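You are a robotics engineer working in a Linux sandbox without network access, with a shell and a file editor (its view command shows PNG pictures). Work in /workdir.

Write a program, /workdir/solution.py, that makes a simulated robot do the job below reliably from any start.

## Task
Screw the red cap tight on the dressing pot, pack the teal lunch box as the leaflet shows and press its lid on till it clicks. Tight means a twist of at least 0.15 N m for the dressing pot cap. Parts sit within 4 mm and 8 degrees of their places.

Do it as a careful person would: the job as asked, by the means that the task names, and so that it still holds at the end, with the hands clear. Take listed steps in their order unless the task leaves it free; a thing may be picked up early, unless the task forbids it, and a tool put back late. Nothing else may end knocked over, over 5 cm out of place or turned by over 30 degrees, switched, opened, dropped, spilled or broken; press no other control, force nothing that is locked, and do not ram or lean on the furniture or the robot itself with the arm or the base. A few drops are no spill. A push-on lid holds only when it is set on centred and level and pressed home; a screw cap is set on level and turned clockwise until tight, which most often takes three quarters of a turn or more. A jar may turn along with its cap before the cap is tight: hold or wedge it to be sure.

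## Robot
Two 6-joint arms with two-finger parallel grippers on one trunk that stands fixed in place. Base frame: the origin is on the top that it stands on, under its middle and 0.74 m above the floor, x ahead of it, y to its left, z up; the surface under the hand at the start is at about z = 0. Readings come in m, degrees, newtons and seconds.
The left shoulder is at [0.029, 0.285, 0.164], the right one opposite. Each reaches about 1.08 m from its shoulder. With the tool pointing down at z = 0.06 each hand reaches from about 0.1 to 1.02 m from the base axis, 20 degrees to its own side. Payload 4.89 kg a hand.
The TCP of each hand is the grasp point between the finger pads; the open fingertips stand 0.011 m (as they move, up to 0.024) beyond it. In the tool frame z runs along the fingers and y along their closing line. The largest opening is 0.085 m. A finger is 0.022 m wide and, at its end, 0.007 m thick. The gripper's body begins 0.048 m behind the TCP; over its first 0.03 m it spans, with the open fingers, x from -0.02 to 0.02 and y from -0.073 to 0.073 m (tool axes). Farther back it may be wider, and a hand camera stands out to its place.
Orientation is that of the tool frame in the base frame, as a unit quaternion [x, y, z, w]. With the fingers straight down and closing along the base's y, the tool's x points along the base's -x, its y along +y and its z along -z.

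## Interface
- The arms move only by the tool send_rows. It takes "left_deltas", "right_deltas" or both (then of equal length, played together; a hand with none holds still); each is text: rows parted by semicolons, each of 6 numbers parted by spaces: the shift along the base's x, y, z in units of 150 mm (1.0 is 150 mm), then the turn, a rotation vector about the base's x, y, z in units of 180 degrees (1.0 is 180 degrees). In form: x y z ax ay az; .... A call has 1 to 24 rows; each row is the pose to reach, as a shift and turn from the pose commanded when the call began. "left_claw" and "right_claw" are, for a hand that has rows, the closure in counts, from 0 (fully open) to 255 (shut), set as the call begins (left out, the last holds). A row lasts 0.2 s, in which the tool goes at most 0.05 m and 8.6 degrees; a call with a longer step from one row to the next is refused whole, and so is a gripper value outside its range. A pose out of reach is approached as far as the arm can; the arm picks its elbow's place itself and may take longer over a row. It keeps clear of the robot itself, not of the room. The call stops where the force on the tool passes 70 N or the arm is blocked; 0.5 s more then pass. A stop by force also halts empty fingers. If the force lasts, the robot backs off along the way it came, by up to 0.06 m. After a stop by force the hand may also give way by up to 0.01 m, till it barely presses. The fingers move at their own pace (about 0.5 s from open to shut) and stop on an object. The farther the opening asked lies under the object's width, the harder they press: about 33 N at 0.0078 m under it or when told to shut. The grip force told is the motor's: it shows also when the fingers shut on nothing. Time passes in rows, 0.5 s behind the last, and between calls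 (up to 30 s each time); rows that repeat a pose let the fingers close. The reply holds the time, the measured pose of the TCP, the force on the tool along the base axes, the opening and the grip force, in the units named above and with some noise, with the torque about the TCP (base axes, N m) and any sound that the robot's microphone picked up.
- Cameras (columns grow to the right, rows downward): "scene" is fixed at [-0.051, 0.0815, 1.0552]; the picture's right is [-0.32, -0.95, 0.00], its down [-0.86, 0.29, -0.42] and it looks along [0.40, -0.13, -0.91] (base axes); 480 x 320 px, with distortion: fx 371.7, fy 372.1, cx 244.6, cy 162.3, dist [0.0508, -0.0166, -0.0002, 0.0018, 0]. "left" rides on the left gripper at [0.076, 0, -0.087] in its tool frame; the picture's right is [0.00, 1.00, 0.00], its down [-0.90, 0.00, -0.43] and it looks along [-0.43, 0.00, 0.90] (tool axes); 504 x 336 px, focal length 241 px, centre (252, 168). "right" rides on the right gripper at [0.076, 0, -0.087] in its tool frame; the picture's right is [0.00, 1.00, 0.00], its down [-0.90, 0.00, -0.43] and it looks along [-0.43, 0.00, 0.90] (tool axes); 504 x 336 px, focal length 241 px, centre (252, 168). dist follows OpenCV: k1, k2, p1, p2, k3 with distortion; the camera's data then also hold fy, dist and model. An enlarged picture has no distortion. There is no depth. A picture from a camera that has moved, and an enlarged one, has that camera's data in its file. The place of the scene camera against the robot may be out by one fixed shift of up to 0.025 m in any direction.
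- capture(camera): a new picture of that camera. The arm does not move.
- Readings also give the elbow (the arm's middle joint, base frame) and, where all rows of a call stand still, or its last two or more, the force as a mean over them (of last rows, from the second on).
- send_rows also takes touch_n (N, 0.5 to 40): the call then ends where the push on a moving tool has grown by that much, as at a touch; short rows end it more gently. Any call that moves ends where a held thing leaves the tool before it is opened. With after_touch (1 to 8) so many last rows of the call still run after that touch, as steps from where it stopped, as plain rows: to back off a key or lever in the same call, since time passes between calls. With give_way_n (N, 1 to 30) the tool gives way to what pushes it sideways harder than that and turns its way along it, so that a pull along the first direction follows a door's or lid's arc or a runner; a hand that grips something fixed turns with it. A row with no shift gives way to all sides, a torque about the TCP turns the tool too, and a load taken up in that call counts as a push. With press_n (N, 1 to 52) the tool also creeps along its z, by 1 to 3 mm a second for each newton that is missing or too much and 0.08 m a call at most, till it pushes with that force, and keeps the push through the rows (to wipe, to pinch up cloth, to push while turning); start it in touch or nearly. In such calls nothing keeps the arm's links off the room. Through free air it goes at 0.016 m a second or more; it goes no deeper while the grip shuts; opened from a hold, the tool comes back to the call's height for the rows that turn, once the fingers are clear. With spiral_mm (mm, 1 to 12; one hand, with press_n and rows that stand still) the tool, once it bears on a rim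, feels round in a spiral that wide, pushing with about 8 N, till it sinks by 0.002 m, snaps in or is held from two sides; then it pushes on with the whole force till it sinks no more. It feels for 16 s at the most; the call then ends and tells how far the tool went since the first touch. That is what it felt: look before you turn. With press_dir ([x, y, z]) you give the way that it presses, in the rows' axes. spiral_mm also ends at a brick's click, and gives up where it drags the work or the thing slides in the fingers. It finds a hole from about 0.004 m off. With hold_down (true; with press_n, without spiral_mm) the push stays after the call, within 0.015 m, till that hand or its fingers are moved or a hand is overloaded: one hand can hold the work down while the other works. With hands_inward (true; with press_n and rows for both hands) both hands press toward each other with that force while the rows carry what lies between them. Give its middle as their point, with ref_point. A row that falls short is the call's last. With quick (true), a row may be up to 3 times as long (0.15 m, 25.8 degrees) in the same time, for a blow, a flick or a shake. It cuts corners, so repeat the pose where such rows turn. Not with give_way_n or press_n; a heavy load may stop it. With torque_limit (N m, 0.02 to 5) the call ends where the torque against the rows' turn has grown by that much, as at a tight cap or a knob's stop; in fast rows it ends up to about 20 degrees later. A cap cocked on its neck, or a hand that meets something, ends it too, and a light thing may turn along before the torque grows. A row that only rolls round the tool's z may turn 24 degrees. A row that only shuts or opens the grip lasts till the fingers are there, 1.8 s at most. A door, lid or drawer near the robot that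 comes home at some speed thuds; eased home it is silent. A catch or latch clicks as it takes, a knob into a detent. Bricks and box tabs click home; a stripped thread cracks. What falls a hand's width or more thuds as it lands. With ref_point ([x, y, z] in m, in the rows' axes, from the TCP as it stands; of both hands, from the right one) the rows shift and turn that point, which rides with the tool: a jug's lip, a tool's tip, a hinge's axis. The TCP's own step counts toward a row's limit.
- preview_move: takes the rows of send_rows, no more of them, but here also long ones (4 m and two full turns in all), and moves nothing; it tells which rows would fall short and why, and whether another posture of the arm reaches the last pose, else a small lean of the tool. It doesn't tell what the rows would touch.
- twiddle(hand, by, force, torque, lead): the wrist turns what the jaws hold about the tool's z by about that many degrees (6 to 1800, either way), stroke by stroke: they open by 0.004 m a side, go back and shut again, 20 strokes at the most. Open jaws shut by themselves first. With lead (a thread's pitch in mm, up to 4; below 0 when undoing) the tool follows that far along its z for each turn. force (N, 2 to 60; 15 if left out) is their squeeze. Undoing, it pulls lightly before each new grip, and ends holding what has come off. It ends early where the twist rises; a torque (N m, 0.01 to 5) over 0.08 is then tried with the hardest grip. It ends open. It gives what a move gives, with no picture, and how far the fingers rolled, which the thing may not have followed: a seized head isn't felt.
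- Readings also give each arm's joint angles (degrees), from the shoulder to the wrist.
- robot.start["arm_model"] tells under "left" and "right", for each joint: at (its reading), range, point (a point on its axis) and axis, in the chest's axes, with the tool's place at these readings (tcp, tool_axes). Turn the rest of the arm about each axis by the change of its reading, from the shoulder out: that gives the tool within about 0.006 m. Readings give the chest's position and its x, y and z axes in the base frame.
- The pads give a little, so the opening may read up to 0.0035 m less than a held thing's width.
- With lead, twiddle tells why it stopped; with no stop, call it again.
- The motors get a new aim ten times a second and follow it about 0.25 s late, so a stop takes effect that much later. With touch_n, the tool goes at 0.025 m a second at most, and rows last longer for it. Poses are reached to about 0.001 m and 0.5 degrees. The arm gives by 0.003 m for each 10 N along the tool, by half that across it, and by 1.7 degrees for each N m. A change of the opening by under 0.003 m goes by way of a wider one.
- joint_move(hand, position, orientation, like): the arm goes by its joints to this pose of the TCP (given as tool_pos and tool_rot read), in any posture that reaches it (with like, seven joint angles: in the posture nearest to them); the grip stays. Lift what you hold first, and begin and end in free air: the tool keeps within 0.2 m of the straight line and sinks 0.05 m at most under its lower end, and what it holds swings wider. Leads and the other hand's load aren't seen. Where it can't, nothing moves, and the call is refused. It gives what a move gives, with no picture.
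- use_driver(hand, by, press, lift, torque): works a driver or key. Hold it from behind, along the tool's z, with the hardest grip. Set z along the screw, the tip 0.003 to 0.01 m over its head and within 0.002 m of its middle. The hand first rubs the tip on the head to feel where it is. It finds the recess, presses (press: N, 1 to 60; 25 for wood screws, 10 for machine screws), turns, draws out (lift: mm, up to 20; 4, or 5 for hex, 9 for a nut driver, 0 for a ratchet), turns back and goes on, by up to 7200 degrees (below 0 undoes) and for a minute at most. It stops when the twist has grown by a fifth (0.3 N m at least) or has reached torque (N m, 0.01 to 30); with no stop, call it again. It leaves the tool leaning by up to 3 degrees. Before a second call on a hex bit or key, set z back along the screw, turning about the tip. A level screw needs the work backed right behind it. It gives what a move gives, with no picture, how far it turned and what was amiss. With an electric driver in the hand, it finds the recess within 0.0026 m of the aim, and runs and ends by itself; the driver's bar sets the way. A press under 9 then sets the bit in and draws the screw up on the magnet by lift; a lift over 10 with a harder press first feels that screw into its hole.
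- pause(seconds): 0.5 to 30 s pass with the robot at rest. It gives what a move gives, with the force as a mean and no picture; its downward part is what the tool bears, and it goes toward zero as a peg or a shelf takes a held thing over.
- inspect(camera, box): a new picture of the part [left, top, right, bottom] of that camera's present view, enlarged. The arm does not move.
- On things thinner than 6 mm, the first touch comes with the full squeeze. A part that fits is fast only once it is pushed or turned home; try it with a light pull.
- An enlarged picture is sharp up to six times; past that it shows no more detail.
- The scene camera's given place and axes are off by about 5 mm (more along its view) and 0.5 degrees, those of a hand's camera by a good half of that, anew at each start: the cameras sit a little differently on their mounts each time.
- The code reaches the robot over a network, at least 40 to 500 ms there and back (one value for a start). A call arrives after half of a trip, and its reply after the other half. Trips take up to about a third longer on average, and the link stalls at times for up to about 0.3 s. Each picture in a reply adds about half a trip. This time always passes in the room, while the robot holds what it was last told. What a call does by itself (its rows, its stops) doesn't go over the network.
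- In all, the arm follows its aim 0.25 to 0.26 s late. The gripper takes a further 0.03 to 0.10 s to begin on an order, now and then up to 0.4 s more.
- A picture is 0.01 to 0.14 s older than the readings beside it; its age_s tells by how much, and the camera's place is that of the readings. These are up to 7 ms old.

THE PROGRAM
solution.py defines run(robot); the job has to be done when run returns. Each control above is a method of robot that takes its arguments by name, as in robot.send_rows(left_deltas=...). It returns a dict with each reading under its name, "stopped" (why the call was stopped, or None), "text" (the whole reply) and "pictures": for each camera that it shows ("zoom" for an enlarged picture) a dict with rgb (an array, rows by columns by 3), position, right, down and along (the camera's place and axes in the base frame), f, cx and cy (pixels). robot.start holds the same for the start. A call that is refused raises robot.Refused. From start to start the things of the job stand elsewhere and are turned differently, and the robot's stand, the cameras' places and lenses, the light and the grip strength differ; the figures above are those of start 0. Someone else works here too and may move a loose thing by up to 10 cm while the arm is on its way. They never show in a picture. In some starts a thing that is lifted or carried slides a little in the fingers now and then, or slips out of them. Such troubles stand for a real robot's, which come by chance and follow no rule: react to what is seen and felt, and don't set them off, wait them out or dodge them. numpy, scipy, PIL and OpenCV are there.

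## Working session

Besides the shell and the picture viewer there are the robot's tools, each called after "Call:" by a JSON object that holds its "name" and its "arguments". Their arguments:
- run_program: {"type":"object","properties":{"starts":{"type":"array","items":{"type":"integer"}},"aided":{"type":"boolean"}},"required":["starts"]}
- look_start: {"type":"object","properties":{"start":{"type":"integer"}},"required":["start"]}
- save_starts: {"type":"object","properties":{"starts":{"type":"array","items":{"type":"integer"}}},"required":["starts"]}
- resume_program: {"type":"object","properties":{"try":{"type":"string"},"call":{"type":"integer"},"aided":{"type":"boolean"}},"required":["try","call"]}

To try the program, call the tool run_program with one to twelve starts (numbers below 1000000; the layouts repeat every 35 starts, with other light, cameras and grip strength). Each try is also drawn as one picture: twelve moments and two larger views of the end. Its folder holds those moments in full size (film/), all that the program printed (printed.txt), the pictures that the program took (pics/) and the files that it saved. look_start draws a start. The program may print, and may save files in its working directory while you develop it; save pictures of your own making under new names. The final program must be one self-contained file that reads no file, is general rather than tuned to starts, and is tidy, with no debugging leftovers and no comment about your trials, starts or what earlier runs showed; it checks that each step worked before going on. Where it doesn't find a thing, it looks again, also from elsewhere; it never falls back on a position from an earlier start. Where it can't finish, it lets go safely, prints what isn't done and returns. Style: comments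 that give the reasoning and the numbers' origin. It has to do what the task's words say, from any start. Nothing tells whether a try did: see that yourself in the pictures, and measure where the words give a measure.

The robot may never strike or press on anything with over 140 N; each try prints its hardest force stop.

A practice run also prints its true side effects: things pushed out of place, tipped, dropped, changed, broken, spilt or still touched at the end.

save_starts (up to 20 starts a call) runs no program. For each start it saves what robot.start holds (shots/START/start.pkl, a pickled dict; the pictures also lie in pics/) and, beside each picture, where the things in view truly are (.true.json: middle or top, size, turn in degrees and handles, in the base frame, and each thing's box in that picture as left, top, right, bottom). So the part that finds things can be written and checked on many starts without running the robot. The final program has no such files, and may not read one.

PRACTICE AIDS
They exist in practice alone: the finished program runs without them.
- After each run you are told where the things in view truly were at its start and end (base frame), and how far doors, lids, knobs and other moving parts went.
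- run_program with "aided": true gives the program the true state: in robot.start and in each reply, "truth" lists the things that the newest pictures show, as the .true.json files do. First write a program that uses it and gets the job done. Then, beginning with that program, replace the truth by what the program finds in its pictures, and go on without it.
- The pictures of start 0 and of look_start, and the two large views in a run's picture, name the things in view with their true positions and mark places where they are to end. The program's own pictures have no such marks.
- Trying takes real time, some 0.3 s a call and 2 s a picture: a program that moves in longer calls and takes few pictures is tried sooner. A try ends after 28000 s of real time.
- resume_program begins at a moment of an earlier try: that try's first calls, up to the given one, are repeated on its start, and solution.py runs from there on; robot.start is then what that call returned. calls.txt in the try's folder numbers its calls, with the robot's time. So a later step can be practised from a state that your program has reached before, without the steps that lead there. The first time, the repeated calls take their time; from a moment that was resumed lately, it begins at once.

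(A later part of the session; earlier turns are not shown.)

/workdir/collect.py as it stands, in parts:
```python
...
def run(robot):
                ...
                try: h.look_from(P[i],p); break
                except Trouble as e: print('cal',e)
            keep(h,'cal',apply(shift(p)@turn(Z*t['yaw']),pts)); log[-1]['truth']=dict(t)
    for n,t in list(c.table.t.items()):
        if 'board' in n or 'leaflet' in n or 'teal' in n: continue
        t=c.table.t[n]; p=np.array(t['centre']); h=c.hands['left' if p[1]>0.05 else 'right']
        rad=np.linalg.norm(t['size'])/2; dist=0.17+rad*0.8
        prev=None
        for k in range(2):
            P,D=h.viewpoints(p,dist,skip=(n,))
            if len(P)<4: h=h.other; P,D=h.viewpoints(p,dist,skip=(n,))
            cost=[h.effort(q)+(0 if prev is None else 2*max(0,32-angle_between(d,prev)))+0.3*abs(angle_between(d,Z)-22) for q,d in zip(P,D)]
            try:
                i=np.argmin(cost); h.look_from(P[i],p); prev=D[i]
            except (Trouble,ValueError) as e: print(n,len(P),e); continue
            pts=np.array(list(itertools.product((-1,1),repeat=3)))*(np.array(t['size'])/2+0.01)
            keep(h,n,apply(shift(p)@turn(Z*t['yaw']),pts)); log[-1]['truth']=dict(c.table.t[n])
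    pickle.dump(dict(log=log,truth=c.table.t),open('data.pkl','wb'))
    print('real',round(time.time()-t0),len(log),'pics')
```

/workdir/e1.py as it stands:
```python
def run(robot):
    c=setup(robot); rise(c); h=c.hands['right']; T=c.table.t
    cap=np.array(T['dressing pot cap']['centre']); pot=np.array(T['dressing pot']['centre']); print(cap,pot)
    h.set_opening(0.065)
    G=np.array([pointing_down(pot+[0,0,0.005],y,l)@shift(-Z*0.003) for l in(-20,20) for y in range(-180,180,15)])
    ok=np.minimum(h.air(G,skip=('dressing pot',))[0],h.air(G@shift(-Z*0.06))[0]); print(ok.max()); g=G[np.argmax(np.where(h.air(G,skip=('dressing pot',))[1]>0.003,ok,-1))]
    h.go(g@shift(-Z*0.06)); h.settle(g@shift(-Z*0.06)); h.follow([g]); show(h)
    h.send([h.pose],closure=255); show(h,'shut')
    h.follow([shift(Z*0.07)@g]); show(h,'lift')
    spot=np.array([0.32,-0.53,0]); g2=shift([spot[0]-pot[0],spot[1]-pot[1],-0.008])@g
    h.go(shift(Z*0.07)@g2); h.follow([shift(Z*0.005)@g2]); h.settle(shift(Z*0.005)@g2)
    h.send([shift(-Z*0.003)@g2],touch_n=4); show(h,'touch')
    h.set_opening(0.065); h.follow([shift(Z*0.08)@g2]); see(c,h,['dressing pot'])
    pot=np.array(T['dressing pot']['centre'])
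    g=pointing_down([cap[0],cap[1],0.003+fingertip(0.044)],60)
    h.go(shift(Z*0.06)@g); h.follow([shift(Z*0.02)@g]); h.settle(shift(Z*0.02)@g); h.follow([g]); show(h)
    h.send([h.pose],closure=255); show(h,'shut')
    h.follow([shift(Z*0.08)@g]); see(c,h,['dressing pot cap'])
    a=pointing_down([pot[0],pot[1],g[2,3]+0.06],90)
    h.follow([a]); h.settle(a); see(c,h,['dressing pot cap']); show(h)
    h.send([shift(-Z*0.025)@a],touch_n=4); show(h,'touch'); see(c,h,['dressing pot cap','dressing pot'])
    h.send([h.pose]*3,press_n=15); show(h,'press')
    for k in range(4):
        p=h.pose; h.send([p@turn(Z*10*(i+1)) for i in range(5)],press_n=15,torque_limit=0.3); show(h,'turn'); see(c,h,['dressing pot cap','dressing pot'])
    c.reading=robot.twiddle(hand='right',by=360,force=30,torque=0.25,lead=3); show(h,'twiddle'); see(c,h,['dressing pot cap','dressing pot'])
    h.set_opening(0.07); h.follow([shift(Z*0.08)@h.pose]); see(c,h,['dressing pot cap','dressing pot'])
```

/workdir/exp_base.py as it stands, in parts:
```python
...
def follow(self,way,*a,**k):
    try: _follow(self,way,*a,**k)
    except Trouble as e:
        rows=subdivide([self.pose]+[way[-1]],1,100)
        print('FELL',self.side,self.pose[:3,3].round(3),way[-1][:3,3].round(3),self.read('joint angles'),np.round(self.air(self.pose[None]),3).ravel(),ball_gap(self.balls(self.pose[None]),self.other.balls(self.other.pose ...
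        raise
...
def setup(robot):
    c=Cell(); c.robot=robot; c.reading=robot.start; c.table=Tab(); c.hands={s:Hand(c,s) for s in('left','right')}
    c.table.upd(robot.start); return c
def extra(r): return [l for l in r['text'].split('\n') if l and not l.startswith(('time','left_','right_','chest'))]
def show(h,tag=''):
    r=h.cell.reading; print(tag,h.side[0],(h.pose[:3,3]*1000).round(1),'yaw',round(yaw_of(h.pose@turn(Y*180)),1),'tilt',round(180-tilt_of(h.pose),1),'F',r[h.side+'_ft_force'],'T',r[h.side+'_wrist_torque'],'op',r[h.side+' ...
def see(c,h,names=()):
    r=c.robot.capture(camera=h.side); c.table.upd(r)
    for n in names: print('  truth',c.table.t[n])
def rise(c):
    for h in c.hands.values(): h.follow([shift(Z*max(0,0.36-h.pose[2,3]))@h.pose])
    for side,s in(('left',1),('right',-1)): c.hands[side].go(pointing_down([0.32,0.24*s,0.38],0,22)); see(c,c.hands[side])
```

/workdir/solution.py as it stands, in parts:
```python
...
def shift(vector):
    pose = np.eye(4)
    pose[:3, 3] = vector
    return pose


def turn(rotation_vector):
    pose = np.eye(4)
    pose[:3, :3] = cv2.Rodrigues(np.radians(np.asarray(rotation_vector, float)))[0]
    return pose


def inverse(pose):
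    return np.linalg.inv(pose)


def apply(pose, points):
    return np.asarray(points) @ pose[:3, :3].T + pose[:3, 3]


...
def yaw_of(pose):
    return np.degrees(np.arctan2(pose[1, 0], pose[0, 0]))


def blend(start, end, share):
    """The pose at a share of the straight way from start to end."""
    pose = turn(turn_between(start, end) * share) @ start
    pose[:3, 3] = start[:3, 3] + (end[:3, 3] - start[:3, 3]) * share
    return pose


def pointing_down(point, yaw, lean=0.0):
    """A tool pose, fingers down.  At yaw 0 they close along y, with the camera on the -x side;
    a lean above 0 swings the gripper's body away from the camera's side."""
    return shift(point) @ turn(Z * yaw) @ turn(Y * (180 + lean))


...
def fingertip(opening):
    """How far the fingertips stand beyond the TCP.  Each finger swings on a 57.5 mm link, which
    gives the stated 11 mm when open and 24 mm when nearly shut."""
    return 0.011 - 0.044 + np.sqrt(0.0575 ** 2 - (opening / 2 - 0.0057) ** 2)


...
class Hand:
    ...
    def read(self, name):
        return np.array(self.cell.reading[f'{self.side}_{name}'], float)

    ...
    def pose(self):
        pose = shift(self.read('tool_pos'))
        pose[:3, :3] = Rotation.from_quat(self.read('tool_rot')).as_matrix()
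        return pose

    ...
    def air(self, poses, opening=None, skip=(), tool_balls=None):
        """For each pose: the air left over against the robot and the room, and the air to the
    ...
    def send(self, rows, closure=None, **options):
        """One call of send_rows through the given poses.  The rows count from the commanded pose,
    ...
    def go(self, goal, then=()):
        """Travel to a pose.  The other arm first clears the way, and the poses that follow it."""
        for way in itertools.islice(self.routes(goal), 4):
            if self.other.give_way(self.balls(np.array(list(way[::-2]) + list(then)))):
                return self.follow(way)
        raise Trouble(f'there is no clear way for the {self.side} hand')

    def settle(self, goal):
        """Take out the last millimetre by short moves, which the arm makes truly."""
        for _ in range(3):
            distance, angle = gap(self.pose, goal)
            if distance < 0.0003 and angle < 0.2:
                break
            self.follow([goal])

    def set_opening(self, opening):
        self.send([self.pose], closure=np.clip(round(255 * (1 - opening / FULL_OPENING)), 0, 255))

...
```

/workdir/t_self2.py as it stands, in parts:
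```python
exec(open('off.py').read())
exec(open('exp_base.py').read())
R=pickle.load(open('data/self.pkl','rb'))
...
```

View /workdir/runs/014_start51/film.png

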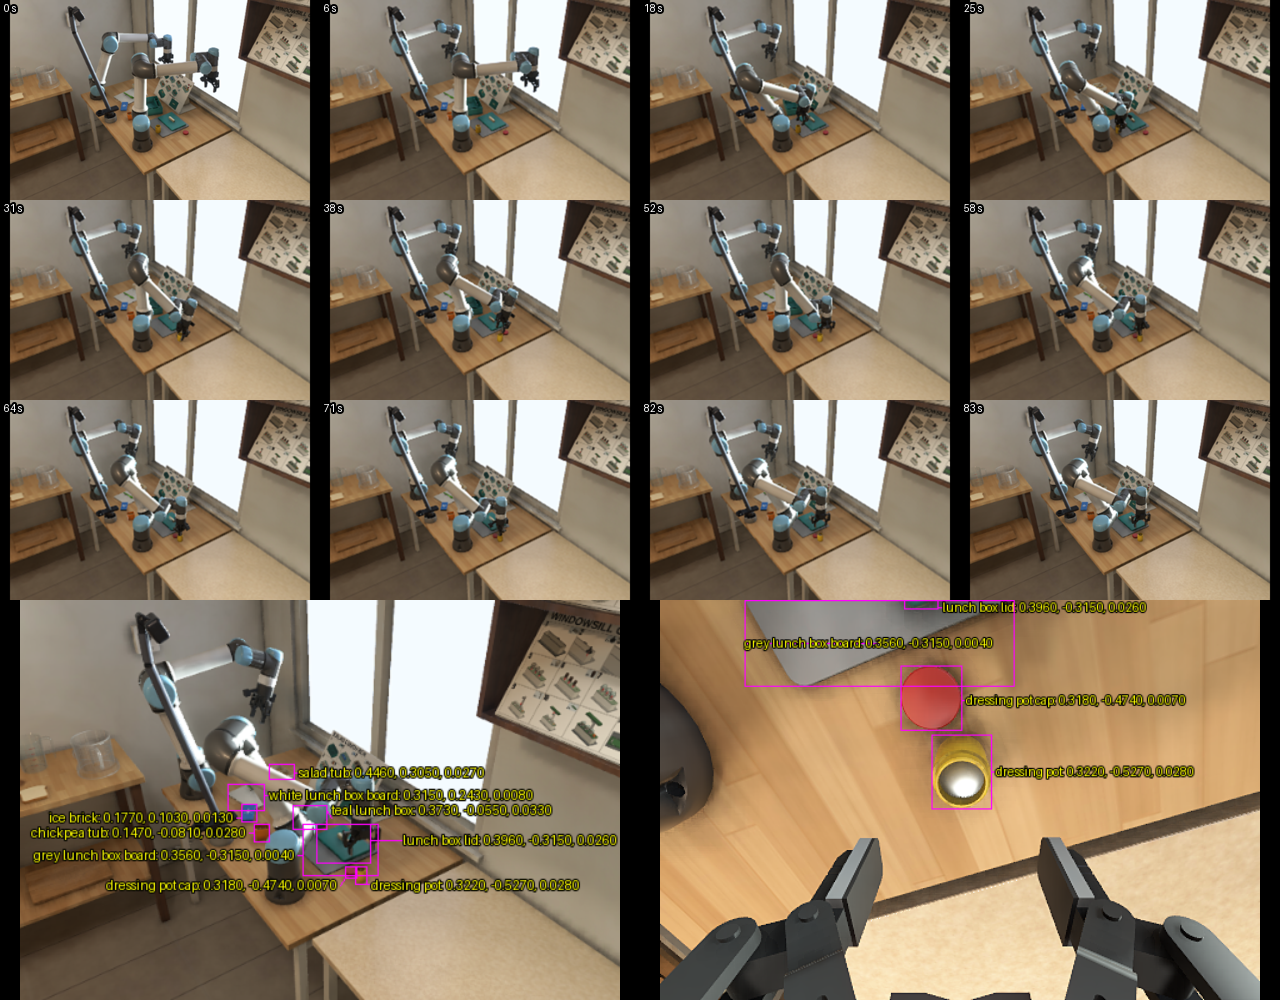

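```bash
cd /workdir && python - <<'EOF'
s=open('exp_base.py').read()
s=s.replace("not l.startswith(('time','left_','right_','chest'))","not l.startswith(('time','left_','right_','chest','left joints','right joints','stopped'))").replace("r.get('stopped') or ''","(r.get('stopped') or '')[:90]")
s=s.replace("for n in names: print('  truth',c.table.t[n])","print('  truth',[(n[-6:],)+tuple(c.table.t[n].get(k) for k in('centre','yaw','tilt','foot_top_z')) for n in names]) if names else 0")
open('exp_base.py','w').write(s)
s=open('e1.py').read()
a=s.index("    pot=np.array(T['dressing pot']['centre'])\n    g=pointing_down([cap")
s=s[:a].replace("[0.32,-0.53,0]","[0.42,-0.58,0]")+"""    for k in range(2):
        cap=np.array(T['dressing pot cap']['centre']); g=pointing_down([cap[0],cap[1],0.003+fingertip(0.044)],60)
        h.go(shift(Z*0.07)@g); see(c,h)
    pot=np.array(T['dressing pot']['centre'])
    h.follow([shift(Z*0.02)@g]); h.settle(shift(Z*0.02)@g); h.follow([g]); show(h)
    h.send([h.pose],closure=255); show(h,'shut')
    h.follow([shift(Z*0.08)@g]); see(c,h,['dressing pot cap'])
    a=pointing_down([pot[0],pot[1],g[2,3]+0.06],110)
    h.follow([a]); h.settle(a); see(c,h,['dressing pot cap','dressing pot']); show(h)
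    robot.inspect(camera='right',box=[130,150,370,310])
    h.send([shift(-Z*0.025)@a],touch_n=4); show(h,'touch'); see(c,h,['dressing pot cap','dressing pot'])
    h.send([h.pose]*3,press_n=15); show(h,'press')
    for k in range(6):
        p=h.pose; h.send([p@turn(Z*10*(i+1)) for i in range(5)],press_n=15,torque_limit=0.3); show(h,'turn'); see(c,h,['dressing pot cap','dressing pot'])
    h.set_opening(0.06); h.follow([h.pose@turn(-Z*150)]); h.follow([h.pose@turn(-Z*150)]); h.send([h.pose],closure=255); show(h,'regrip')
    for f in (15,15,25,35,45):
        h.send([h.pose]*3,press_n=f); show(h,'press')
        p=h.pose; h.send([p@turn(Z*4*(i+1)) for i in range(10)],press_n=f,torque_limit=0.4); show(h,'turn'); see(c,h,['dressing pot cap','dressing pot'])
    h.set_opening(0.07); h.follow([shift(Z*0.08)@h.pose]); see(c,h,['dressing pot cap','dressing pot'])
"""
open('e1.py','w').write(s)
EOF
cat src/*.py exp_base.py e1.py > solution.py
```

```text
(no output)
```

Call:
{"name": "run_program", "arguments": {"starts": [51], "aided": true}}

```text
start 51: the program crashed; ended at 131 s after 79 calls; force stops 0; side effects: none; picture: runs/015_start51/film.png
truly, at the start (base frame, m): teal lunch box middle [0.373, -0.055, 0.033], turned -109.0 degrees; ice brick middle [0.177, 0.103, 0.013], turned -125.0 degrees; salad tub middle [0.446, 0.305, 0.027], turned 94.0 degrees; chickpea tub middle [0.147, -0.081, 0.028], turned -18.0 degrees; dressing pot middle [0.235, -0.36, 0.036], turned -32.0 degrees; lunch fork middle [0.292, 0.239, 0.02], turned -80.0 degrees; dressing pot cap middle [0.406, -0.488, 0.007], turned 83.0 degrees; lunch box lid middle [0.396, -0.315, 0.026], turned -90.0 degrees; lunch box leaflet middle [0.61, -0.053, 0.133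], turned -92.0 degrees; white lunch box board middle [0.315, 0.243, 0.008], turned -80.0 degrees
truly, at the end (base frame, m): teal lunch box middle [0.373, -0.055, 0.033], turned -109.0 degrees; ice brick middle [0.177, 0.103, 0.013], turned -125.0 degrees; salad tub middle [0.446, 0.305, 0.027], turned 94.0 degrees; chickpea tub middle [0.147, -0.081, 0.028], turned -18.0 degrees; dressing pot middle [0.432, -0.584, 0.028], turned -76.0 degrees; lunch fork middle [0.292, 0.239, 0.02], turned -80.0 degrees; dressing pot cap middle [0.432, -0.584, 0.055], turned -7.0 degrees; lunch box lid middle [0.396, -0.315, 0.026], turned -90.0 degrees; grey lunch box board middle [0.356, -0.315, 0.004], turned -90.0 degrees; white lunch box board middle [0.315, 0.243, 0.008], turned -80.0 degrees
8, 0.063]), ('ng pot', [0.42, -0.582, 0.028], -36.0, 0, [0.0, 0.056])]
press r [ 420.4 -580.7   68.2] yaw 70.1 tilt 1.9 F [0.5, 1.8, 14.5] T [0.06, 0.14, -0.01] op 0.044 29.1 t 106.7  []
turn r [ 420.4 -581.5   67.7] yaw 30.0 tilt 2.1 F [2.8, -0.2, 14.9] T [-0.13, 0.01, 0.04] op 0.044 28.4 t 109.7  []
  truth [('ot cap', [0.42, -0.582, 0.055], 114.0, 0, [0.048, 0.062]), ('ng pot', [0.42, -0.582, 0.028], -37.0, 0, [0.0, 0.056])]
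press r [ 420.5 -581.5   67.4] yaw 29.9 tilt 2.1 F [0.3, 1.3, 24.8] T [0.07, 0.05, 0.01] op 0.044 28.9 t 111.9  []
turn r [ 420.8 -581.9   66.1] yaw -9.7 tilt 2.3 F [-1.1, -1.9, 22.5] T [-0.09, 0.09, 0.04] op 0.044 27.7 t 114.8  []
  truth [('ot cap', [0.42, -0.582, 0.055], 74.0, 0, [0.048, 0.062]), ('ng pot', [0.42, -0.582, 0.028], -37.0, 0, [0.0, 0.056])]
press r [ 421.1 -581.5   59.1] yaw -9.9 tilt 2.3 F [-0.4, -2.1, 24.3] T [0.01, 0.08, 0.01] op 0.0434 27.8 t 117.0  []
turn r [ 421.5 -581.9   41.3] yaw -49.6 tilt 2.6 F [-2.0, -1.6, 23.2] T [-0.15, 0.1, 0.12] op 0.0434 27.3 t 119.9  []
  truth [('ot cap', [0.421, -0.581, 0.054], 31.0, 0, [0.047, 0.061]), ('ng pot', [0.421, -0.581, 0.028], -39.0, 0, [0.0, 0.056])]
press r [ 421.8 -581.5   33.1] yaw -50.0 tilt 2.5 F [-1.5, 0.2, 29.1] T [-0.06, 0.14, 0.01] op 0.0433 27.0 t 122.1  []
turn r [ 423.6 -584.9   30.2] yaw -89.4 tilt 2.9 F [0.0, -6.2, 43.0] T [-0.29, 0.56, 0.19] op 0.0433 27.8 t 126.2  []
  truth [('ot cap', [0.423, -0.584, 0.054], -9.0, 1, [0.047, 0.062]), ('ng pot', [0.424, -0.584, 0.028], -78.0, 1, [0.0, 0.056])]
FELL right [ 0.42  -0.579  0.093] [ 0.424 -0.585  0.111] [-44.6  -5.3   0.  136.2 133.6  88.8  45.3] [0.084 0.021] [0.451] ['time: 130.9', "right joints allow a turn about the tool's z of: [130.0, -220.0]"]
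Traceback (most recent call last):
  File "solution.py", line 832, in run
    h.set_opening(0.07); h.follow([shift(Z*0.08)@h.pose]); see(c,h,['dressing pot cap','dressing pot'])
                         ~~~~~~~~^^^^^^^^^^^^^^^^^^^^^^^^
  File "solution.py", line 780, in follow
    try: _follow(self,way,*a,**k)
         ~~~~~~~^^^^^^^^^^^^^^^^^
  File "solution.py", line 694, in follow
    raise Trouble(f'the {self.side} hand did not get through: {stopped or "it fell short"}')
<run_path>.Trouble: the right hand did not get through: it fell short
```

```bash
cd /workdir && cut -c1-260 runs/015_start51/printed.txt | tail -n +7
```

```text
  truth [('ng pot', [0.419, -0.58, 0.028], -30.0, 0, [0.0, 0.056])]
 r [ 406.7 -487.6   25.4] yaw 60.3 tilt 0.1 F [-0.6, -0.1, 0.1] T [0.01, 0.03, 0.0] op 0.0645 0.1 t 55.8  []
shut r [ 406.7 -487.6   25.6] yaw 59.8 tilt 0.1 F [0.5, -0.5, 0.2] T [-0.01, -0.01, -0.03] op 0.0443 28.8 t 57.7  []
  truth [('ot cap', [0.405, -0.487, 0.087], 84.0, 0, [0.079, 0.094])]
  truth [('ot cap', [0.419, -0.581, 0.067], 133.0, 0, [0.06, 0.074]), ('ng pot', [0.419, -0.58, 0.028], -30.0, 0, [0.0, 0.056])]
 r [ 418.8 -579.7   85.5] yaw 109.8 tilt 0.4 F [-0.9, 0.1, -0.9] T [0.0, 0.02, 0.04] op 0.0443 28.7 t 65.6  []
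touch r [ 418.5 -579.4   79.3] yaw 109.8 tilt 0.4 F [0.0, -0.1, -0.6] T [0.0, -0.01, 0.0] op 0.0443 28.6 t 68.6 stopped in row 1 (right hand): the force on the tool changed by as much as was asked; the  []
  truth [('ot cap', [0.419, -0.581, 0.061], 133.0, 1, [0.054, 0.068]), ('ng pot', [0.419, -0.58, 0.031], -30.0, 1, [0.002, 0.059])]
press r [ 419.2 -579.9   76.6] yaw 109.7 tilt 0.4 F [-2.2, 3.3, 15.5] T [0.02, 0.08, -0.03] op 0.0443 29.2 t 70.8  []
turn r [ 419.7 -580.2   75.8] yaw 60.0 tilt 0.5 F [-0.3, 0.9, 13.7] T [0.1, 0.09, 0.04] op 0.0443 28.9 t 72.7  []
  truth [('ot cap', [0.42, -0.581, 0.058], 84.0, 0, [0.051, 0.065]), ('ng pot', [0.42, -0.581, 0.028], -31.0, 0, [0.0, 0.056])]
turn r [ 420.1 -581.    75.4] yaw 10.0 tilt 0.7 F [-0.4, 0.4, 13.4] T [-0.08, 0.02, 0.03] op 0.0443 29.3 t 75.3  []
  truth [('ot cap', [0.42, -0.581, 0.057], 34.0, 0, [0.05, 0.064]), ('ng pot', [0.42, -0.581, 0.028], -31.0, 0, [0.0, 0.056])]
turn r [ 419.6 -580.9   74.9] yaw -39.9 tilt 1.2 F [1.8, -3.0, 12.5] T [-0.16, 0.08, 0.01] op 0.0443 28.6 t 77.9  []
  truth [('ot cap', [0.419, -0.581, 0.057], -16.0, 0, [0.05, 0.064]), ('ng pot', [0.419, -0.581, 0.028], -32.0, 0, [0.0, 0.056])]
turn r [ 419.5 -580.9   74. ] yaw -89.8 tilt 1.0 F [-2.4, -2.1, 13.4] T [-0.11, 0.22, -0.01] op 0.0443 28.9 t 80.4  []
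  truth [('ot cap', [0.42, -0.58, 0.057], -65.0, 0, [0.049, 0.064]), ('ng pot', [0.42, -0.58, 0.028], -32.0, 0, [0.0, 0.056])]
turn r [ 419.1 -580.3   73.2] yaw -140.0 tilt 1.4 F [-2.3, -1.5, 16.3] T [0.04, 0.17, 0.05] op 0.0443 28.5 t 83.0  []
  truth [('ot cap', [0.42, -0.58, 0.056], -115.0, 0, [0.049, 0.063]), ('ng pot', [0.42, -0.58, 0.028], -32.0, 0, [0.0, 0.056])]
turn r [ 419.6 -580.2   72.7] yaw 170.0 tilt 1.7 F [0.1, 1.2, 13.8] T [-0.06, -0.02, 0.02] op 0.0443 28.6 t 85.7  []
  truth [('ot cap', [0.421, -0.581, 0.056], -165.0, 0, [0.049, 0.063]), ('ng pot', [0.421, -0.58, 0.028], -33.0, 0, [0.0, 0.056])]
regrip r [ 419.  -579.4   68.5] yaw 110.1 tilt 1.8 F [-0.8, 0.7, 2.7] T [0.0, -0.04, 0.02] op 0.044 28.5 t 100.0  []
press r [ 419.2 -579.6   68.4] yaw 110.1 tilt 1.7 F [-2.7, 2.4, 14.4] T [0.06, 0.14, -0.01] op 0.044 28.5 t 101.5  []
turn r [ 420.4 -580.5   68.2] yaw 70.1 tilt 1.8 F [-0.3, 2.5, 15.6] T [0.08, 0.17, 0.05] op 0.044 28.7 t 104.5  []
  truth [('ot cap', [0.42, -0.582, 0.055], 154.0, 0, [0.048, 0.063]), ('ng pot', [0.42, -0.582, 0.028], -36.0, 0, [0.0, 0.056])]
press r [ 420.4 -580.7   68.2] yaw 70.1 tilt 1.9 F [0.5, 1.8, 14.5] T [0.06, 0.14, -0.01] op 0.044 29.1 t 106.7  []
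turn r [ 420.4 -581.5   67.7] yaw 30.0 tilt 2.1 F [2.8, -0.2, 14.9] T [-0.13, 0.01, 0.04] op 0.044 28.4 t 109.7  []
  truth [('ot cap', [0.42, -0.582, 0.055], 114.0, 0, [0.048, 0.062]), ('ng pot', [0.42, -0.582, 0.028], -37.0, 0, [0.0, 0.056])]
press r [ 420.5 -581.5   67.4] yaw 29.9 tilt 2.1 F [0.3, 1.3, 24.8] T [0.07, 0.05, 0.01] op 0.044 28.9 t 111.9  []
turn r [ 420.8 -581.9   66.1] yaw -9.7 tilt 2.3 F [-1.1, -1.9, 22.5] T [-0.09, 0.09, 0.04] op 0.044 27.7 t 114.8  []
  truth [('ot cap', [0.42, -0.582, 0.055], 74.0, 0, [0.048, 0.062]), ('ng pot', [0.42, -0.582, 0.028], -37.0, 0, [0.0, 0.056])]
press r [ 421.1 -581.5   59.1] yaw -9.9 tilt 2.3 F [-0.4, -2.1, 24.3] T [0.01, 0.08, 0.01] op 0.0434 27.8 t 117.0  []
turn r [ 421.5 -581.9   41.3] yaw -49.6 tilt 2.6 F [-2.0, -1.6, 23.2] T [-0.15, 0.1, 0.12] op 0.0434 27.3 t 119.9  []
  truth [('ot cap', [0.421, -0.581, 0.054], 31.0, 0, [0.047, 0.061]), ('ng pot', [0.421, -0.581, 0.028], -39.0, 0, [0.0, 0.056])]
press r [ 421.8 -581.5   33.1] yaw -50.0 tilt 2.5 F [-1.5, 0.2, 29.1] T [-0.06, 0.14, 0.01] op 0.0433 27.0 t 122.1  []
turn r [ 423.6 -584.9   30.2] yaw -89.4 tilt 2.9 F [0.0, -6.2, 43.0] T [-0.29, 0.56, 0.19] op 0.0433 27.8 t 126.2  []
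  truth [('ot cap', [0.423, -0.584, 0.054], -9.0, 1, [0.047, 0.062]), ('ng pot', [0.424, -0.584, 0.028], -78.0, 1, [0.0, 0.056])]
FELL right [ 0.42  -0.579  0.093] [ 0.424 -0.585  0.111] [-44.6  -5.3   0.  136.2 133.6  88.8  45.3] [0.084 0.021] [0.451] ['time: 130.9', "right joints allow a turn about the tool's z of: [130.0, -220.0]"]
Traceback (most recent call last):
  File "solution.py", line 832, in run
    h.set_opening(0.07); h.follow([shift(Z*0.08)@h.pose]); see(c,h,['dressing pot cap','dressing pot'])
                         ~~~~~~~~^^^^^^^^^^^^^^^^^^^^^^^^
  File "solution.py", line 780, in follow
    try: _follow(self,way,*a,**k)
         ~~~~~~~^^^^^^^^^^^^^^^^^
  File "solution.py", line 694, in follow
    raise Trouble(f'the {self.side} hand did not get through: {stopped or "it fell short"}')
<run_path>.Trouble: the right hand did not get through: it fell short
```

```bash
cd /workdir && cat > e3.py <<'EOF'
def TP(t): return shift([t['centre'][0],t['centre'][1],t['centre'][2]-t['size'][2]/2])@turn(Z*t['yaw'])
def run(robot):
    c=setup(robot); rise(c); T=c.table.t
    def job(side,name,local,yaws,width,tipz,place,pyaws,gap0,low,after=0.004):
        h=c.hands[side]; h.set_opening(min(0.085,width+0.02))
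        for k in range(2):
            P=TP(T[name]); B=TP(T['teal lunch box']); best=None
            for y in yaws:
              for py in pyaws:
                G=pointing_down([local[0],local[1],tipz+fingertip(width)],y); g=P@G; q=B@shift(place)@turn(Z*py)@G
                a=h.air(np.array([g,shift(Z*0.1)@g,q,shift(Z*0.1)@q]))[0].min()
                if best is None or a>best[0]: best=a,g,G,py
            a,g,G,py=best; h.go(shift(Z*0.09)@g); see(c,h)
        h.follow([shift(Z*0.025)@g]); h.settle(shift(Z*0.025)@g); h.follow([g],step=0.01); h.send([h.pose],closure=255); show(h,name+' shut')
        h.follow([shift(Z*0.1)@g]); q=B@shift(place)@turn(Z*py)@G
        h.go(shift(Z*0.09)@q); h.settle(shift(Z*0.09)@q); see(c,h,[name])
        if name!='lunch box lid':
            t=T[name]; want=B@shift(place)@turn(Z*py); e=np.append(want[:2,3]-t['centre'][:2],0); print('corr',e*1000,(yaw_of(want)-t['yaw']+90)%180-90)
        h.follow([shift(Z*gap0)@q]); h.settle(shift(Z*gap0)@q); see(c,h,[name])
        h.send([blend(shift(Z*gap0)@q,shift(Z*low)@q,s) for s in np.linspace(0.1,1,10)],touch_n=4); show(h,'touch'); print('  above seat',((h.pose[2,3]-q[2,3])*1000).round(1)); see(c,h,[name])
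        if name=='lunch box lid':
            for f in (8,15,20,25,30,40,50):
                h.send([h.pose]*4,press_n=f); show(h,f'press {f}'); see(c,h,[name])
        else:
            h.follow([shift(Z*after)@h.pose])
        h.set_opening(h.opening+0.005); show(h,'open'); h.follow([shift(Z*0.1)@h.pose]); see(c,h,[name,'teal lunch box'])
        print('  in box',(apply(inverse(TP(T['teal lunch box'])),T[name]['centre'])*1000).round(1),'want',np.array(place)*1000)
    for args in (('left','ice brick',(0,0),(0,180),0.055,0.009,[-0.032,-0.0145,0.0035],(0,180),0.035,0),
                 ('left','salad tub',(0,0),(90,-90),0.003,0.026,[-0.032,-0.0144,0.0195],(0,180),0.055,-0.003,0),
                 ('right','dressing pot',(0,0),(0,90,180,270),0.042,0.036,[0.0666,0.0114,0.0035],(0,),0.035,0),
                 ('right','chickpea tub',(0,0),(0,180),0.046,0.049,[0.0665,-0.04025,0.0035],(0,180),0.04,0,0.002),
                 ('left','lunch fork',(0,0),(0,180),0.012,0.0,[0,0.0505,0.046],(0,),0.03,0,0.002),
                 ('right','lunch box lid',(0,0),(0,180),0.014,0.016,[0,0,0.056],(0,180),0.02,-0.005)):
        if args[1]=='dressing pot': continue
        try: job(*args)
        except Trouble as e: print('TROUBLE',e); h=c.hands[args[0]]; h.set_opening(0.07); h.follow([shift(Z*0.1)@h.pose])
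EOF
cat src/*.py exp_base.py e3.py > solution.py
```

```text
(no output)
```

Call:
{"name": "run_program", "arguments": {"starts": [13,48], "aided": true}}

```text
start 13: the program ran to its end; ended at 217 s after 164 calls; force stops 0; side effects: none; picture: runs/016_start13/film.png
truly, at the start (base frame, m): teal lunch box middle [0.345, 0.026, 0.033], turned -88.0 degrees; ice brick middle [0.346, 0.2, 0.016], turned 6.0 degrees; salad tub middle [0.367, 0.335, 0.028], turned -60.0 degrees; chickpea tub middle [0.231, -0.273, 0.036], turned 1.0 degrees; dressing pot middle [0.176, -0.029, 0.028], turned -154.0 degrees; lunch fork middle [0.255, 0.282, 0.02], turned -94.0 degrees; dressing pot cap middle [0.254, -0.39, 0.014], turned -178.0 degrees; lunch box lid middle [0.396, -0.265, 0.026], turned -90.0 degrees; lunch box leaflet middle [0.605, -0.059, 0.133], turned -89.0 degrees; grey lunch box board middle [0.356, -0.265, 0.004], turned -90.0 degrees; white lunch box board middle [0.278, 0.28, 0.008], turned -94.0 degrees
truly, at the end (base frame, m): teal lunch box middle [0.351, 0.027, 0.033], turned -88.0 degrees; salad tub middle [0.335, 0.057, 0.04], turned -88.0 degrees; chickpea tub middle [0.312, -0.039, 0.032], turned -88.0 degrees; dressing pot middle [0.176, -0.029, 0.028], turned -154.0 degrees; lunch fork middle [0.403, 0.029, 0.05], turned -88.0 degrees; dressing pot cap middle [0.254, -0.39, 0.014], turned -178.0 degrees; lunch box lid middle [0.351, 0.027, 0.074], turned -88.0 degrees; white lunch box board middle [0.278, 0.28, 0.008], turned -94.0 degrees; lunch box leaflet middle [0.605, -0.059, 0.133], turned -89.0 degrees; grey lunch box board middle [0.356, -0.265, 0.004], turned -90.0 degrees
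-0.3] T [0.0, 0.01, -0.01] op 0.0172 0.0 t 159.3  []
  truth [('h fork', [0.402, 0.028, 0.05], -88.0, 0, [0.046, 0.054]), ('ch box', [0.35, 0.026, 0.033], -88.0, 0, [0.0, 0.066])]
  in box [-0.2 52.  50. ] want [ 0.  50.5 46. ]
lunch box lid shut r [ 396.4 -264.9   47.8] yaw -89.9 tilt 0.1 F [-0.2, -0.3, 0.9] T [-0.07, 0.16, -0.03] op 0.0162 22.3 t 176.3  []
  truth [('ox lid', [0.35, 0.026, 0.164], -88.0, 0, [0.146, 0.183])]
  truth [('ox lid', [0.35, 0.026, 0.095], -88.0, 0, [0.076, 0.114])]
touch r [350.5  25.6  97.5] yaw -88.1 tilt 0.2 F [0.1, -0.7, 0.4] T [0.02, 0.03, 0.01] op 0.0162 22.3 t 194.5 stopped in row 9 (right hand): the force on the tool changed by as much as was asked; the  []
  above seat 1.0
  truth [('ox lid', [0.35, 0.026, 0.075], -88.0, 0, [0.057, 0.093])]
press 8 r [350.6  25.7  97.5] yaw -88.1 tilt 0.2 F [-1.0, -0.8, 5.1] T [-0.06, 0.04, 0.0] op 0.0162 21.9 t 196.7  []
  truth [('ox lid', [0.351, 0.026, 0.075], -88.0, 0, [0.057, 0.093])]
press 15 r [350.6  26.   97.4] yaw -88.1 tilt 0.2 F [-0.2, -1.2, 12.2] T [-0.09, 0.11, -0.02] op 0.0162 22.1 t 198.8  []
  truth [('ox lid', [0.351, 0.026, 0.075], -88.0, 0, [0.057, 0.093])]
press 20 r [350.2  26.1  96. ] yaw -88.1 tilt 0.2 F [-3.1, -3.1, 17.4] T [-0.15, 0.11, -0.03] op 0.0162 21.9 t 201.0  ['heard: snap']
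  truth [('ox lid', [0.35, 0.026, 0.074], -88.0, 0, [0.056, 0.092])]
press 25 r [350.3  26.2  96. ] yaw -88.1 tilt 0.2 F [-4.9, -4.8, 23.2] T [-0.14, 0.13, -0.01] op 0.0162 22.1 t 203.1  []
  truth [('ox lid', [0.35, 0.026, 0.074], -88.0, 0, [0.056, 0.092])]
press 30 r [350.4  26.4  95.7] yaw -88.1 tilt 0.4 F [-3.2, -4.4, 29.0] T [-0.11, 0.15, 0.04] op 0.0162 22.3 t 205.3  []
  truth [('ox lid', [0.35, 0.026, 0.074], -88.0, 0, [0.056, 0.092])]
press 40 r [350.7  26.6  94.4] yaw -88.1 tilt 0.2 F [-5.7, -3.0, 39.0] T [-0.19, 0.28, -0.01] op 0.0162 21.2 t 207.4  []
  truth [('ox lid', [0.351, 0.026, 0.074], -88.0, 0, [0.056, 0.092])]
press 50 r [350.9  26.7  94.4] yaw -88.1 tilt 0.2 F [-8.4, -5.1, 49.2] T [-0.27, 0.35, 0.0] op 0.0162 21.7 t 209.6  []
  truth [('ox lid', [0.351, 0.027, 0.074], -88.0, 0, [0.056, 0.092])]
open r [351.2  27.3  94.3] yaw -88.1 tilt 0.2 F [0.1, 0.1, 0.2] T [-0.03, -0.03, -0.01] op 0.0218 0.0 t 212.4  []
FELL right [0.35  0.025 0.176] [0.351 0.027 0.194] [ 42.3   7.9   0.  107.4 115.6  90.  130.4] [0.082 0.059] [0.13] ['time: 213.9', "right joints allow a turn about the tool's z of: [40.0, -300.0]"]
TROUBLE the right hand did not get through: it fell short

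start 48: the program ran to its end; ended at 175 s after 165 calls; force stops 0; side effects: none; picture: runs/016_start48/film.png
truly, at the start (base frame, m): teal lunch box middle [0.345, 0.026, 0.033], turned -88.0 degrees; ice brick middle [0.346, 0.2, 0.016], turned 6.0 degrees; salad tub middle [0.367, 0.335, 0.028], turned -60.0 degrees; chickpea tub middle [0.231, -0.273, 0.036], turned 1.0 degrees; dressing pot middle [0.176, -0.029, 0.028], turned -154.0 degrees; lunch fork middle [0.255, 0.282, 0.02], turned -94.0 degrees; dressing pot cap middle [0.254, -0.39, 0.014], turned -178.0 degrees; lunch box lid middle [0.396, -0.265, 0.026], turned -90.0 degrees; lunch box leaflet middle [0.605, -0.059, 0.133], turned -89.0 degrees; grey lunch box board middle [0.356, -0.265, 0.004], turned -90.0 degrees; white lunch box board middle [0.278, 0.28, 0.008], turned -94.0 degrees
truly, at the end (base frame, m): teal lunch box middle [0.353, 0.027, 0.033], turned -88.0 degrees; salad tub middle [0.337, 0.058, 0.04], turned -88.0 degrees; chickpea tub middle [0.314, -0.039, 0.032], turned -88.0 degrees; dressing pot middle [0.176, -0.029, 0.028], turned -154.0 degrees; lunch fork middle [0.404, 0.028, 0.05], turned -86.0 degrees; dressing pot cap middle [0.254, -0.39, 0.014], turned -178.0 degrees; lunch box lid middle [0.353, 0.027, 0.074], turned -88.0 degrees; white lunch box board middle [0.278, 0.28, 0.008], turned -94.0 degrees; lunch box leaflet middle [0.605, -0.059, 0.133], turned -89.0 degrees; grey lunch box board middle [0.356, -0.265, 0.004], turned -90.0 degrees
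0.9, 0.7] T [0.0, 0.01, 0.01] op 0.0167 0.1 t 129.6  []
  truth [('h fork', [0.4, 0.027, 0.05], -87.0, 0, [0.046, 0.054]), ('ch box', [0.351, 0.025, 0.033], -88.0, 0, [0.0, 0.066])]
  in box [-0.3 49.  50. ] want [ 0.  50.5 46. ]
lunch box lid shut r [ 397.2 -265.4   49.2] yaw -90.2 tilt 0.3 F [-0.8, 0.5, -0.1] T [0.12, -0.1, 0.0] op 0.0158 35.7 t 143.2  []
  truth [('ox lid', [0.352, 0.025, 0.163], -88.0, 0, [0.145, 0.182])]
  truth [('ox lid', [0.351, 0.025, 0.093], -88.0, 0, [0.075, 0.112])]
touch r [351.6  25.7 107.5] yaw -88.4 tilt 0.2 F [0.1, -0.7, -0.5] T [0.06, 0.04, 0.03] op 0.0158 35.2 t 158.4 stopped in row 6 (right hand): the force on the tool changed by as much as was asked; the  []
  above seat 11.0
  truth [('ox lid', [0.352, 0.026, 0.084], -88.0, 0, [0.066, 0.103])]
press 8 r [351.8  26.1 107.1] yaw -88.2 tilt 0.0 F [0.3, -2.3, 7.1] T [0.04, 0.27, 0.05] op 0.0158 35.8 t 160.0  []
  truth [('ox lid', [0.352, 0.026, 0.084], -88.0, 0, [0.065, 0.102])]
press 15 r [351.9  26.1 107. ] yaw -88.2 tilt 0.0 F [-0.3, -0.1, 14.7] T [-0.1, 0.34, 0.06] op 0.0158 36.3 t 161.6  []
  truth [('ox lid', [0.352, 0.026, 0.084], -88.0, 0, [0.065, 0.102])]
press 20 r [351.9  25.8  98.4] yaw -88.2 tilt 0.7 F [-3.5, -2.0, 13.6] T [-0.1, -0.03, 0.06] op 0.0158 35.7 t 163.1  []
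  truth [('ox lid', [0.352, 0.026, 0.075], -88.0, 0, [0.057, 0.093])]
press 25 r [351.7  25.8  97.3] yaw -88.2 tilt 0.5 F [-4.4, -4.2, 22.5] T [-0.13, 0.1, 0.1] op 0.0158 35.8 t 164.7  ['heard: snap']
  truth [('ox lid', [0.352, 0.026, 0.074], -88.0, 0, [0.056, 0.092])]
press 30 r [351.8  25.9  97.3] yaw -88.2 tilt 0.5 F [-5.5, -5.6, 29.2] T [-0.13, 0.16, 0.04] op 0.0158 35.8 t 166.3  []
  truth [('ox lid', [0.352, 0.026, 0.074], -88.0, 0, [0.056, 0.092])]
press 40 r [352.   26.   97.3] yaw -88.2 tilt 0.5 F [-7.0, -3.3, 40.7] T [-0.26, 0.29, 0.06] op 0.0158 35.6 t 167.9  []
  truth [('ox lid', [0.352, 0.026, 0.074], -88.0, 0, [0.056, 0.092])]
press 50 r [352.5  26.3  95.2] yaw -88.1 tilt 0.6 F [-5.9, -5.4, 44.6] T [-0.13, 0.34, 0.15] op 0.0158 36.2 t 169.4  []
  truth [('ox lid', [0.353, 0.027, 0.074], -88.0, 0, [0.056, 0.092])]
open r [352.9  26.6  95.1] yaw -88.1 tilt 0.6 F [-0.2, -0.6, 0.5] T [0.03, 0.0, -0.02] op 0.0215 0.0 t 171.4  []
FELL right [0.352 0.026 0.178] [0.353 0.027 0.195] [ 42.4   8.2   0.  106.7 115.   90.4 130.5] [0.082 0.061] [0.129] ['time: 172.7', "right joints allow a turn about the tool's z of: [40.0, -300.0]"]
TROUBLE the right hand did not get through: it fell short
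```

```bash
cd /workdir && cut -c1-230 runs/016_start13/printed.txt | sed 's/stopped in row/row/; s/the force on the tool changed by as much as was asked/TOUCH/'
```

```text
ice brick shut l [346.2 199.7  38.2] yaw -174.0 tilt 0.2 F [-0.5, -1.0, -0.2] T [0.03, 0.01, 0.01] op 0.055 21.2 t 25.4  []
  truth [(' brick', [0.33, 0.058, 0.101], -88.0, 0, [0.093, 0.109])]
corr [-0.60795089 -0.52553624  0.        ] 0.0
  truth [(' brick', [0.329, 0.057, 0.045], -88.0, 1, [0.037, 0.054])]
touch l [330.1  57.1  43.7] yaw 91.9 tilt 0.4 F [-0.8, 0.0, -1.2] T [0.05, 0.0, 0.02] op 0.055 21.5 t 47.1 row 9 (left hand): TOUCH; the c []
  above seat 11.0
  truth [(' brick', [0.33, 0.057, 0.022], -88.0, 0, [0.013, 0.03])]
open l [330.3  57.1  47.9] yaw 91.9 tilt 0.3 F [0.0, -0.5, -0.6] T [0.01, -0.01, 0.02] op 0.0604 0.1 t 49.8  []
  truth [(' brick', [0.33, 0.058, 0.012], -88.0, 0, [0.004, 0.02]), ('ch box', [0.345, 0.026, 0.033], -88.0, 0, [0.0, 0.066])]
  in box [-32.5 -13.9  12. ] want [-32.  -14.5   3.5]
salad tub shut l [366.4 334.8  58.4] yaw 29.9 tilt 0.0 F [0.4, 0.1, 0.6] T [-0.03, -0.03, -0.04] op 0.004 19.1 t 64.9  []
  truth [('ad tub', [0.33, 0.057, 0.129], -88.0, 0, [0.109, 0.149])]
corr [-0.5080118   0.47795371  0.        ] 0.0
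  truth [('ad tub', [0.33, 0.058, 0.095], -88.0, 0, [0.075, 0.115])]
touch l [328.7  56.3  70.6] yaw 2.2 tilt 0.2 F [0.0, 0.2, 0.2] T [0.01, -0.04, 0.0] op 0.004 19.4 t 81.0 row 10 (left hand): TOUCH; the  []
  above seat 0.8
  truth [('ad tub', [0.33, 0.056, 0.04], -88.0, 0, [0.02, 0.06])]
open l [328.8  56.3  70.6] yaw 2.2 tilt 0.2 F [0.4, -0.9, 0.5] T [0.03, -0.01, 0.01] op 0.0101 0.0 t 84.1  []
  truth [('ad tub', [0.33, 0.056, 0.04], -88.0, 0, [0.02, 0.06]), ('ch box', [0.345, 0.026, 0.033], -88.0, 0, [0.0, 0.066])]
  in box [-30.5 -13.9  40. ] want [-32.  -14.4  19.5]
chickpea tub shut r [ 231.  -272.9   79.5] yaw 0.7 tilt 0.3 F [-0.7, -0.6, -0.1] T [0.0, 0.03, 0.05] op 0.0461 21.6 t 99.0  []
  truth [('ea tub', [0.306, -0.042, 0.127], -88.0, 0, [0.098, 0.155])]
corr [1.09533574 0.13580526 0.        ] 0.0
  truth [('ea tub', [0.307, -0.042, 0.077], -88.0, 0, [0.049, 0.106])]
touch r [307.6 -41.9  87.7] yaw -87.9 tilt 0.4 F [0.9, -0.1, 1.3] T [-0.04, 0.01, -0.03] op 0.0456 21.1 t 117.1 row 9 (right hand): TOUCH; the  []
  above seat 13.4
  truth [('ea tub', [0.307, -0.042, 0.05], -88.0, 1, [0.022, 0.079])]
open r [307.3 -41.9  89.5] yaw -87.9 tilt 0.5 F [0.5, -0.7, -0.7] T [0.02, -0.02, 0.01] op 0.0507 0.1 t 120.1  []
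  truth [('ea tub', [0.307, -0.04, 0.032], -88.0, 0, [0.004, 0.06]), ('ch box', [0.345, 0.026, 0.033], -88.0, 0, [0.0, 0.066])]
  in box [ 64.6 -40.3  32. ] want [ 66.5  -40.25   3.5 ]
lunch fork shut l [254.4 282.5  40.3] yaw 86.4 tilt 0.1 F [-0.4, -0.6, -0.1] T [0.0, 0.03, 0.0] op 0.0122 22.4 t 136.8  []
  truth [('h fork', [0.395, 0.027, 0.141], -88.0, 0, [0.137, 0.145])]
corr [0.46923676 0.76242458 0.        ] 0.0
  truth [('h fork', [0.396, 0.026, 0.08], -88.0, 0, [0.076, 0.085])]
touch l [395.2  28.2  84.5] yaw 91.9 tilt 0.2 F [-0.1, 1.0, 0.5] T [0.01, 0.03, 0.02] op 0.0122 22.3 t 156.5 row 7 (left hand): TOUCH; the c []
  above seat 14.0
  truth [('h fork', [0.395, 0.027, 0.064], -88.0, 0, [0.06, 0.068])]
open l [395.6  28.   86.5] yaw 91.9 tilt 0.2 F [-0.6, 0.2, -0.3] T [0.0, 0.01, -0.01] op 0.0172 0.0 t 159.3  []
  truth [('h fork', [0.402, 0.028, 0.05], -88.0, 0, [0.046, 0.054]), ('ch box', [0.35, 0.026, 0.033], -88.0, 0, [0.0, 0.066])]
  in box [-0.2 52.  50. ] want [ 0.  50.5 46. ]
lunch box lid shut r [ 396.4 -264.9   47.8] yaw -89.9 tilt 0.1 F [-0.2, -0.3, 0.9] T [-0.07, 0.16, -0.03] op 0.0162 22.3 t 176.3  []
  truth [('ox lid', [0.35, 0.026, 0.164], -88.0, 0, [0.146, 0.183])]
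  truth [('ox lid', [0.35, 0.026, 0.095], -88.0, 0, [0.076, 0.114])]
touch r [350.5  25.6  97.5] yaw -88.1 tilt 0.2 F [0.1, -0.7, 0.4] T [0.02, 0.03, 0.01] op 0.0162 22.3 t 194.5 row 9 (right hand): TOUCH; the  []
  above seat 1.0
  truth [('ox lid', [0.35, 0.026, 0.075], -88.0, 0, [0.057, 0.093])]
press 8 r [350.6  25.7  97.5] yaw -88.1 tilt 0.2 F [-1.0, -0.8, 5.1] T [-0.06, 0.04, 0.0] op 0.0162 21.9 t 196.7  []
  truth [('ox lid', [0.351, 0.026, 0.075], -88.0, 0, [0.057, 0.093])]
press 15 r [350.6  26.   97.4] yaw -88.1 tilt 0.2 F [-0.2, -1.2, 12.2] T [-0.09, 0.11, -0.02] op 0.0162 22.1 t 198.8  []
  truth [('ox lid', [0.351, 0.026, 0.075], -88.0, 0, [0.057, 0.093])]
press 20 r [350.2  26.1  96. ] yaw -88.1 tilt 0.2 F [-3.1, -3.1, 17.4] T [-0.15, 0.11, -0.03] op 0.0162 21.9 t 201.0  ['heard: snap']
  truth [('ox lid', [0.35, 0.026, 0.074], -88.0, 0, [0.056, 0.092])]
press 25 r [350.3  26.2  96. ] yaw -88.1 tilt 0.2 F [-4.9, -4.8, 23.2] T [-0.14, 0.13, -0.01] op 0.0162 22.1 t 203.1  []
  truth [('ox lid', [0.35, 0.026, 0.074], -88.0, 0, [0.056, 0.092])]
press 30 r [350.4  26.4  95.7] yaw -88.1 tilt 0.4 F [-3.2, -4.4, 29.0] T [-0.11, 0.15, 0.04] op 0.0162 22.3 t 205.3  []
  truth [('ox lid', [0.35, 0.026, 0.074], -88.0, 0, [0.056, 0.092])]
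press 40 r [350.7  26.6  94.4] yaw -88.1 tilt 0.2 F [-5.7, -3.0, 39.0] T [-0.19, 0.28, -0.01] op 0.0162 21.2 t 207.4  []
  truth [('ox lid', [0.351, 0.026, 0.074], -88.0, 0, [0.056, 0.092])]
press 50 r [350.9  26.7  94.4] yaw -88.1 tilt 0.2 F [-8.4, -5.1, 49.2] T [-0.27, 0.35, 0.0] op 0.0162 21.7 t 209.6  []
  truth [('ox lid', [0.351, 0.027, 0.074], -88.0, 0, [0.056, 0.092])]
open r [351.2  27.3  94.3] yaw -88.1 tilt 0.2 F [0.1, 0.1, 0.2] T [-0.03, -0.03, -0.01] op 0.0218 0.0 t 212.4  []
FELL right [0.35  0.025 0.176] [0.351 0.027 0.194] [ 42.3   7.9   0.  107.4 115.6  90.  130.4] [0.082 0.059] [0.13] ['time: 213.9', "right joints allow a turn about the tool's z of: [40.0, -300.0]"]
TROUBLE the right hand did not get through: it fell short
```

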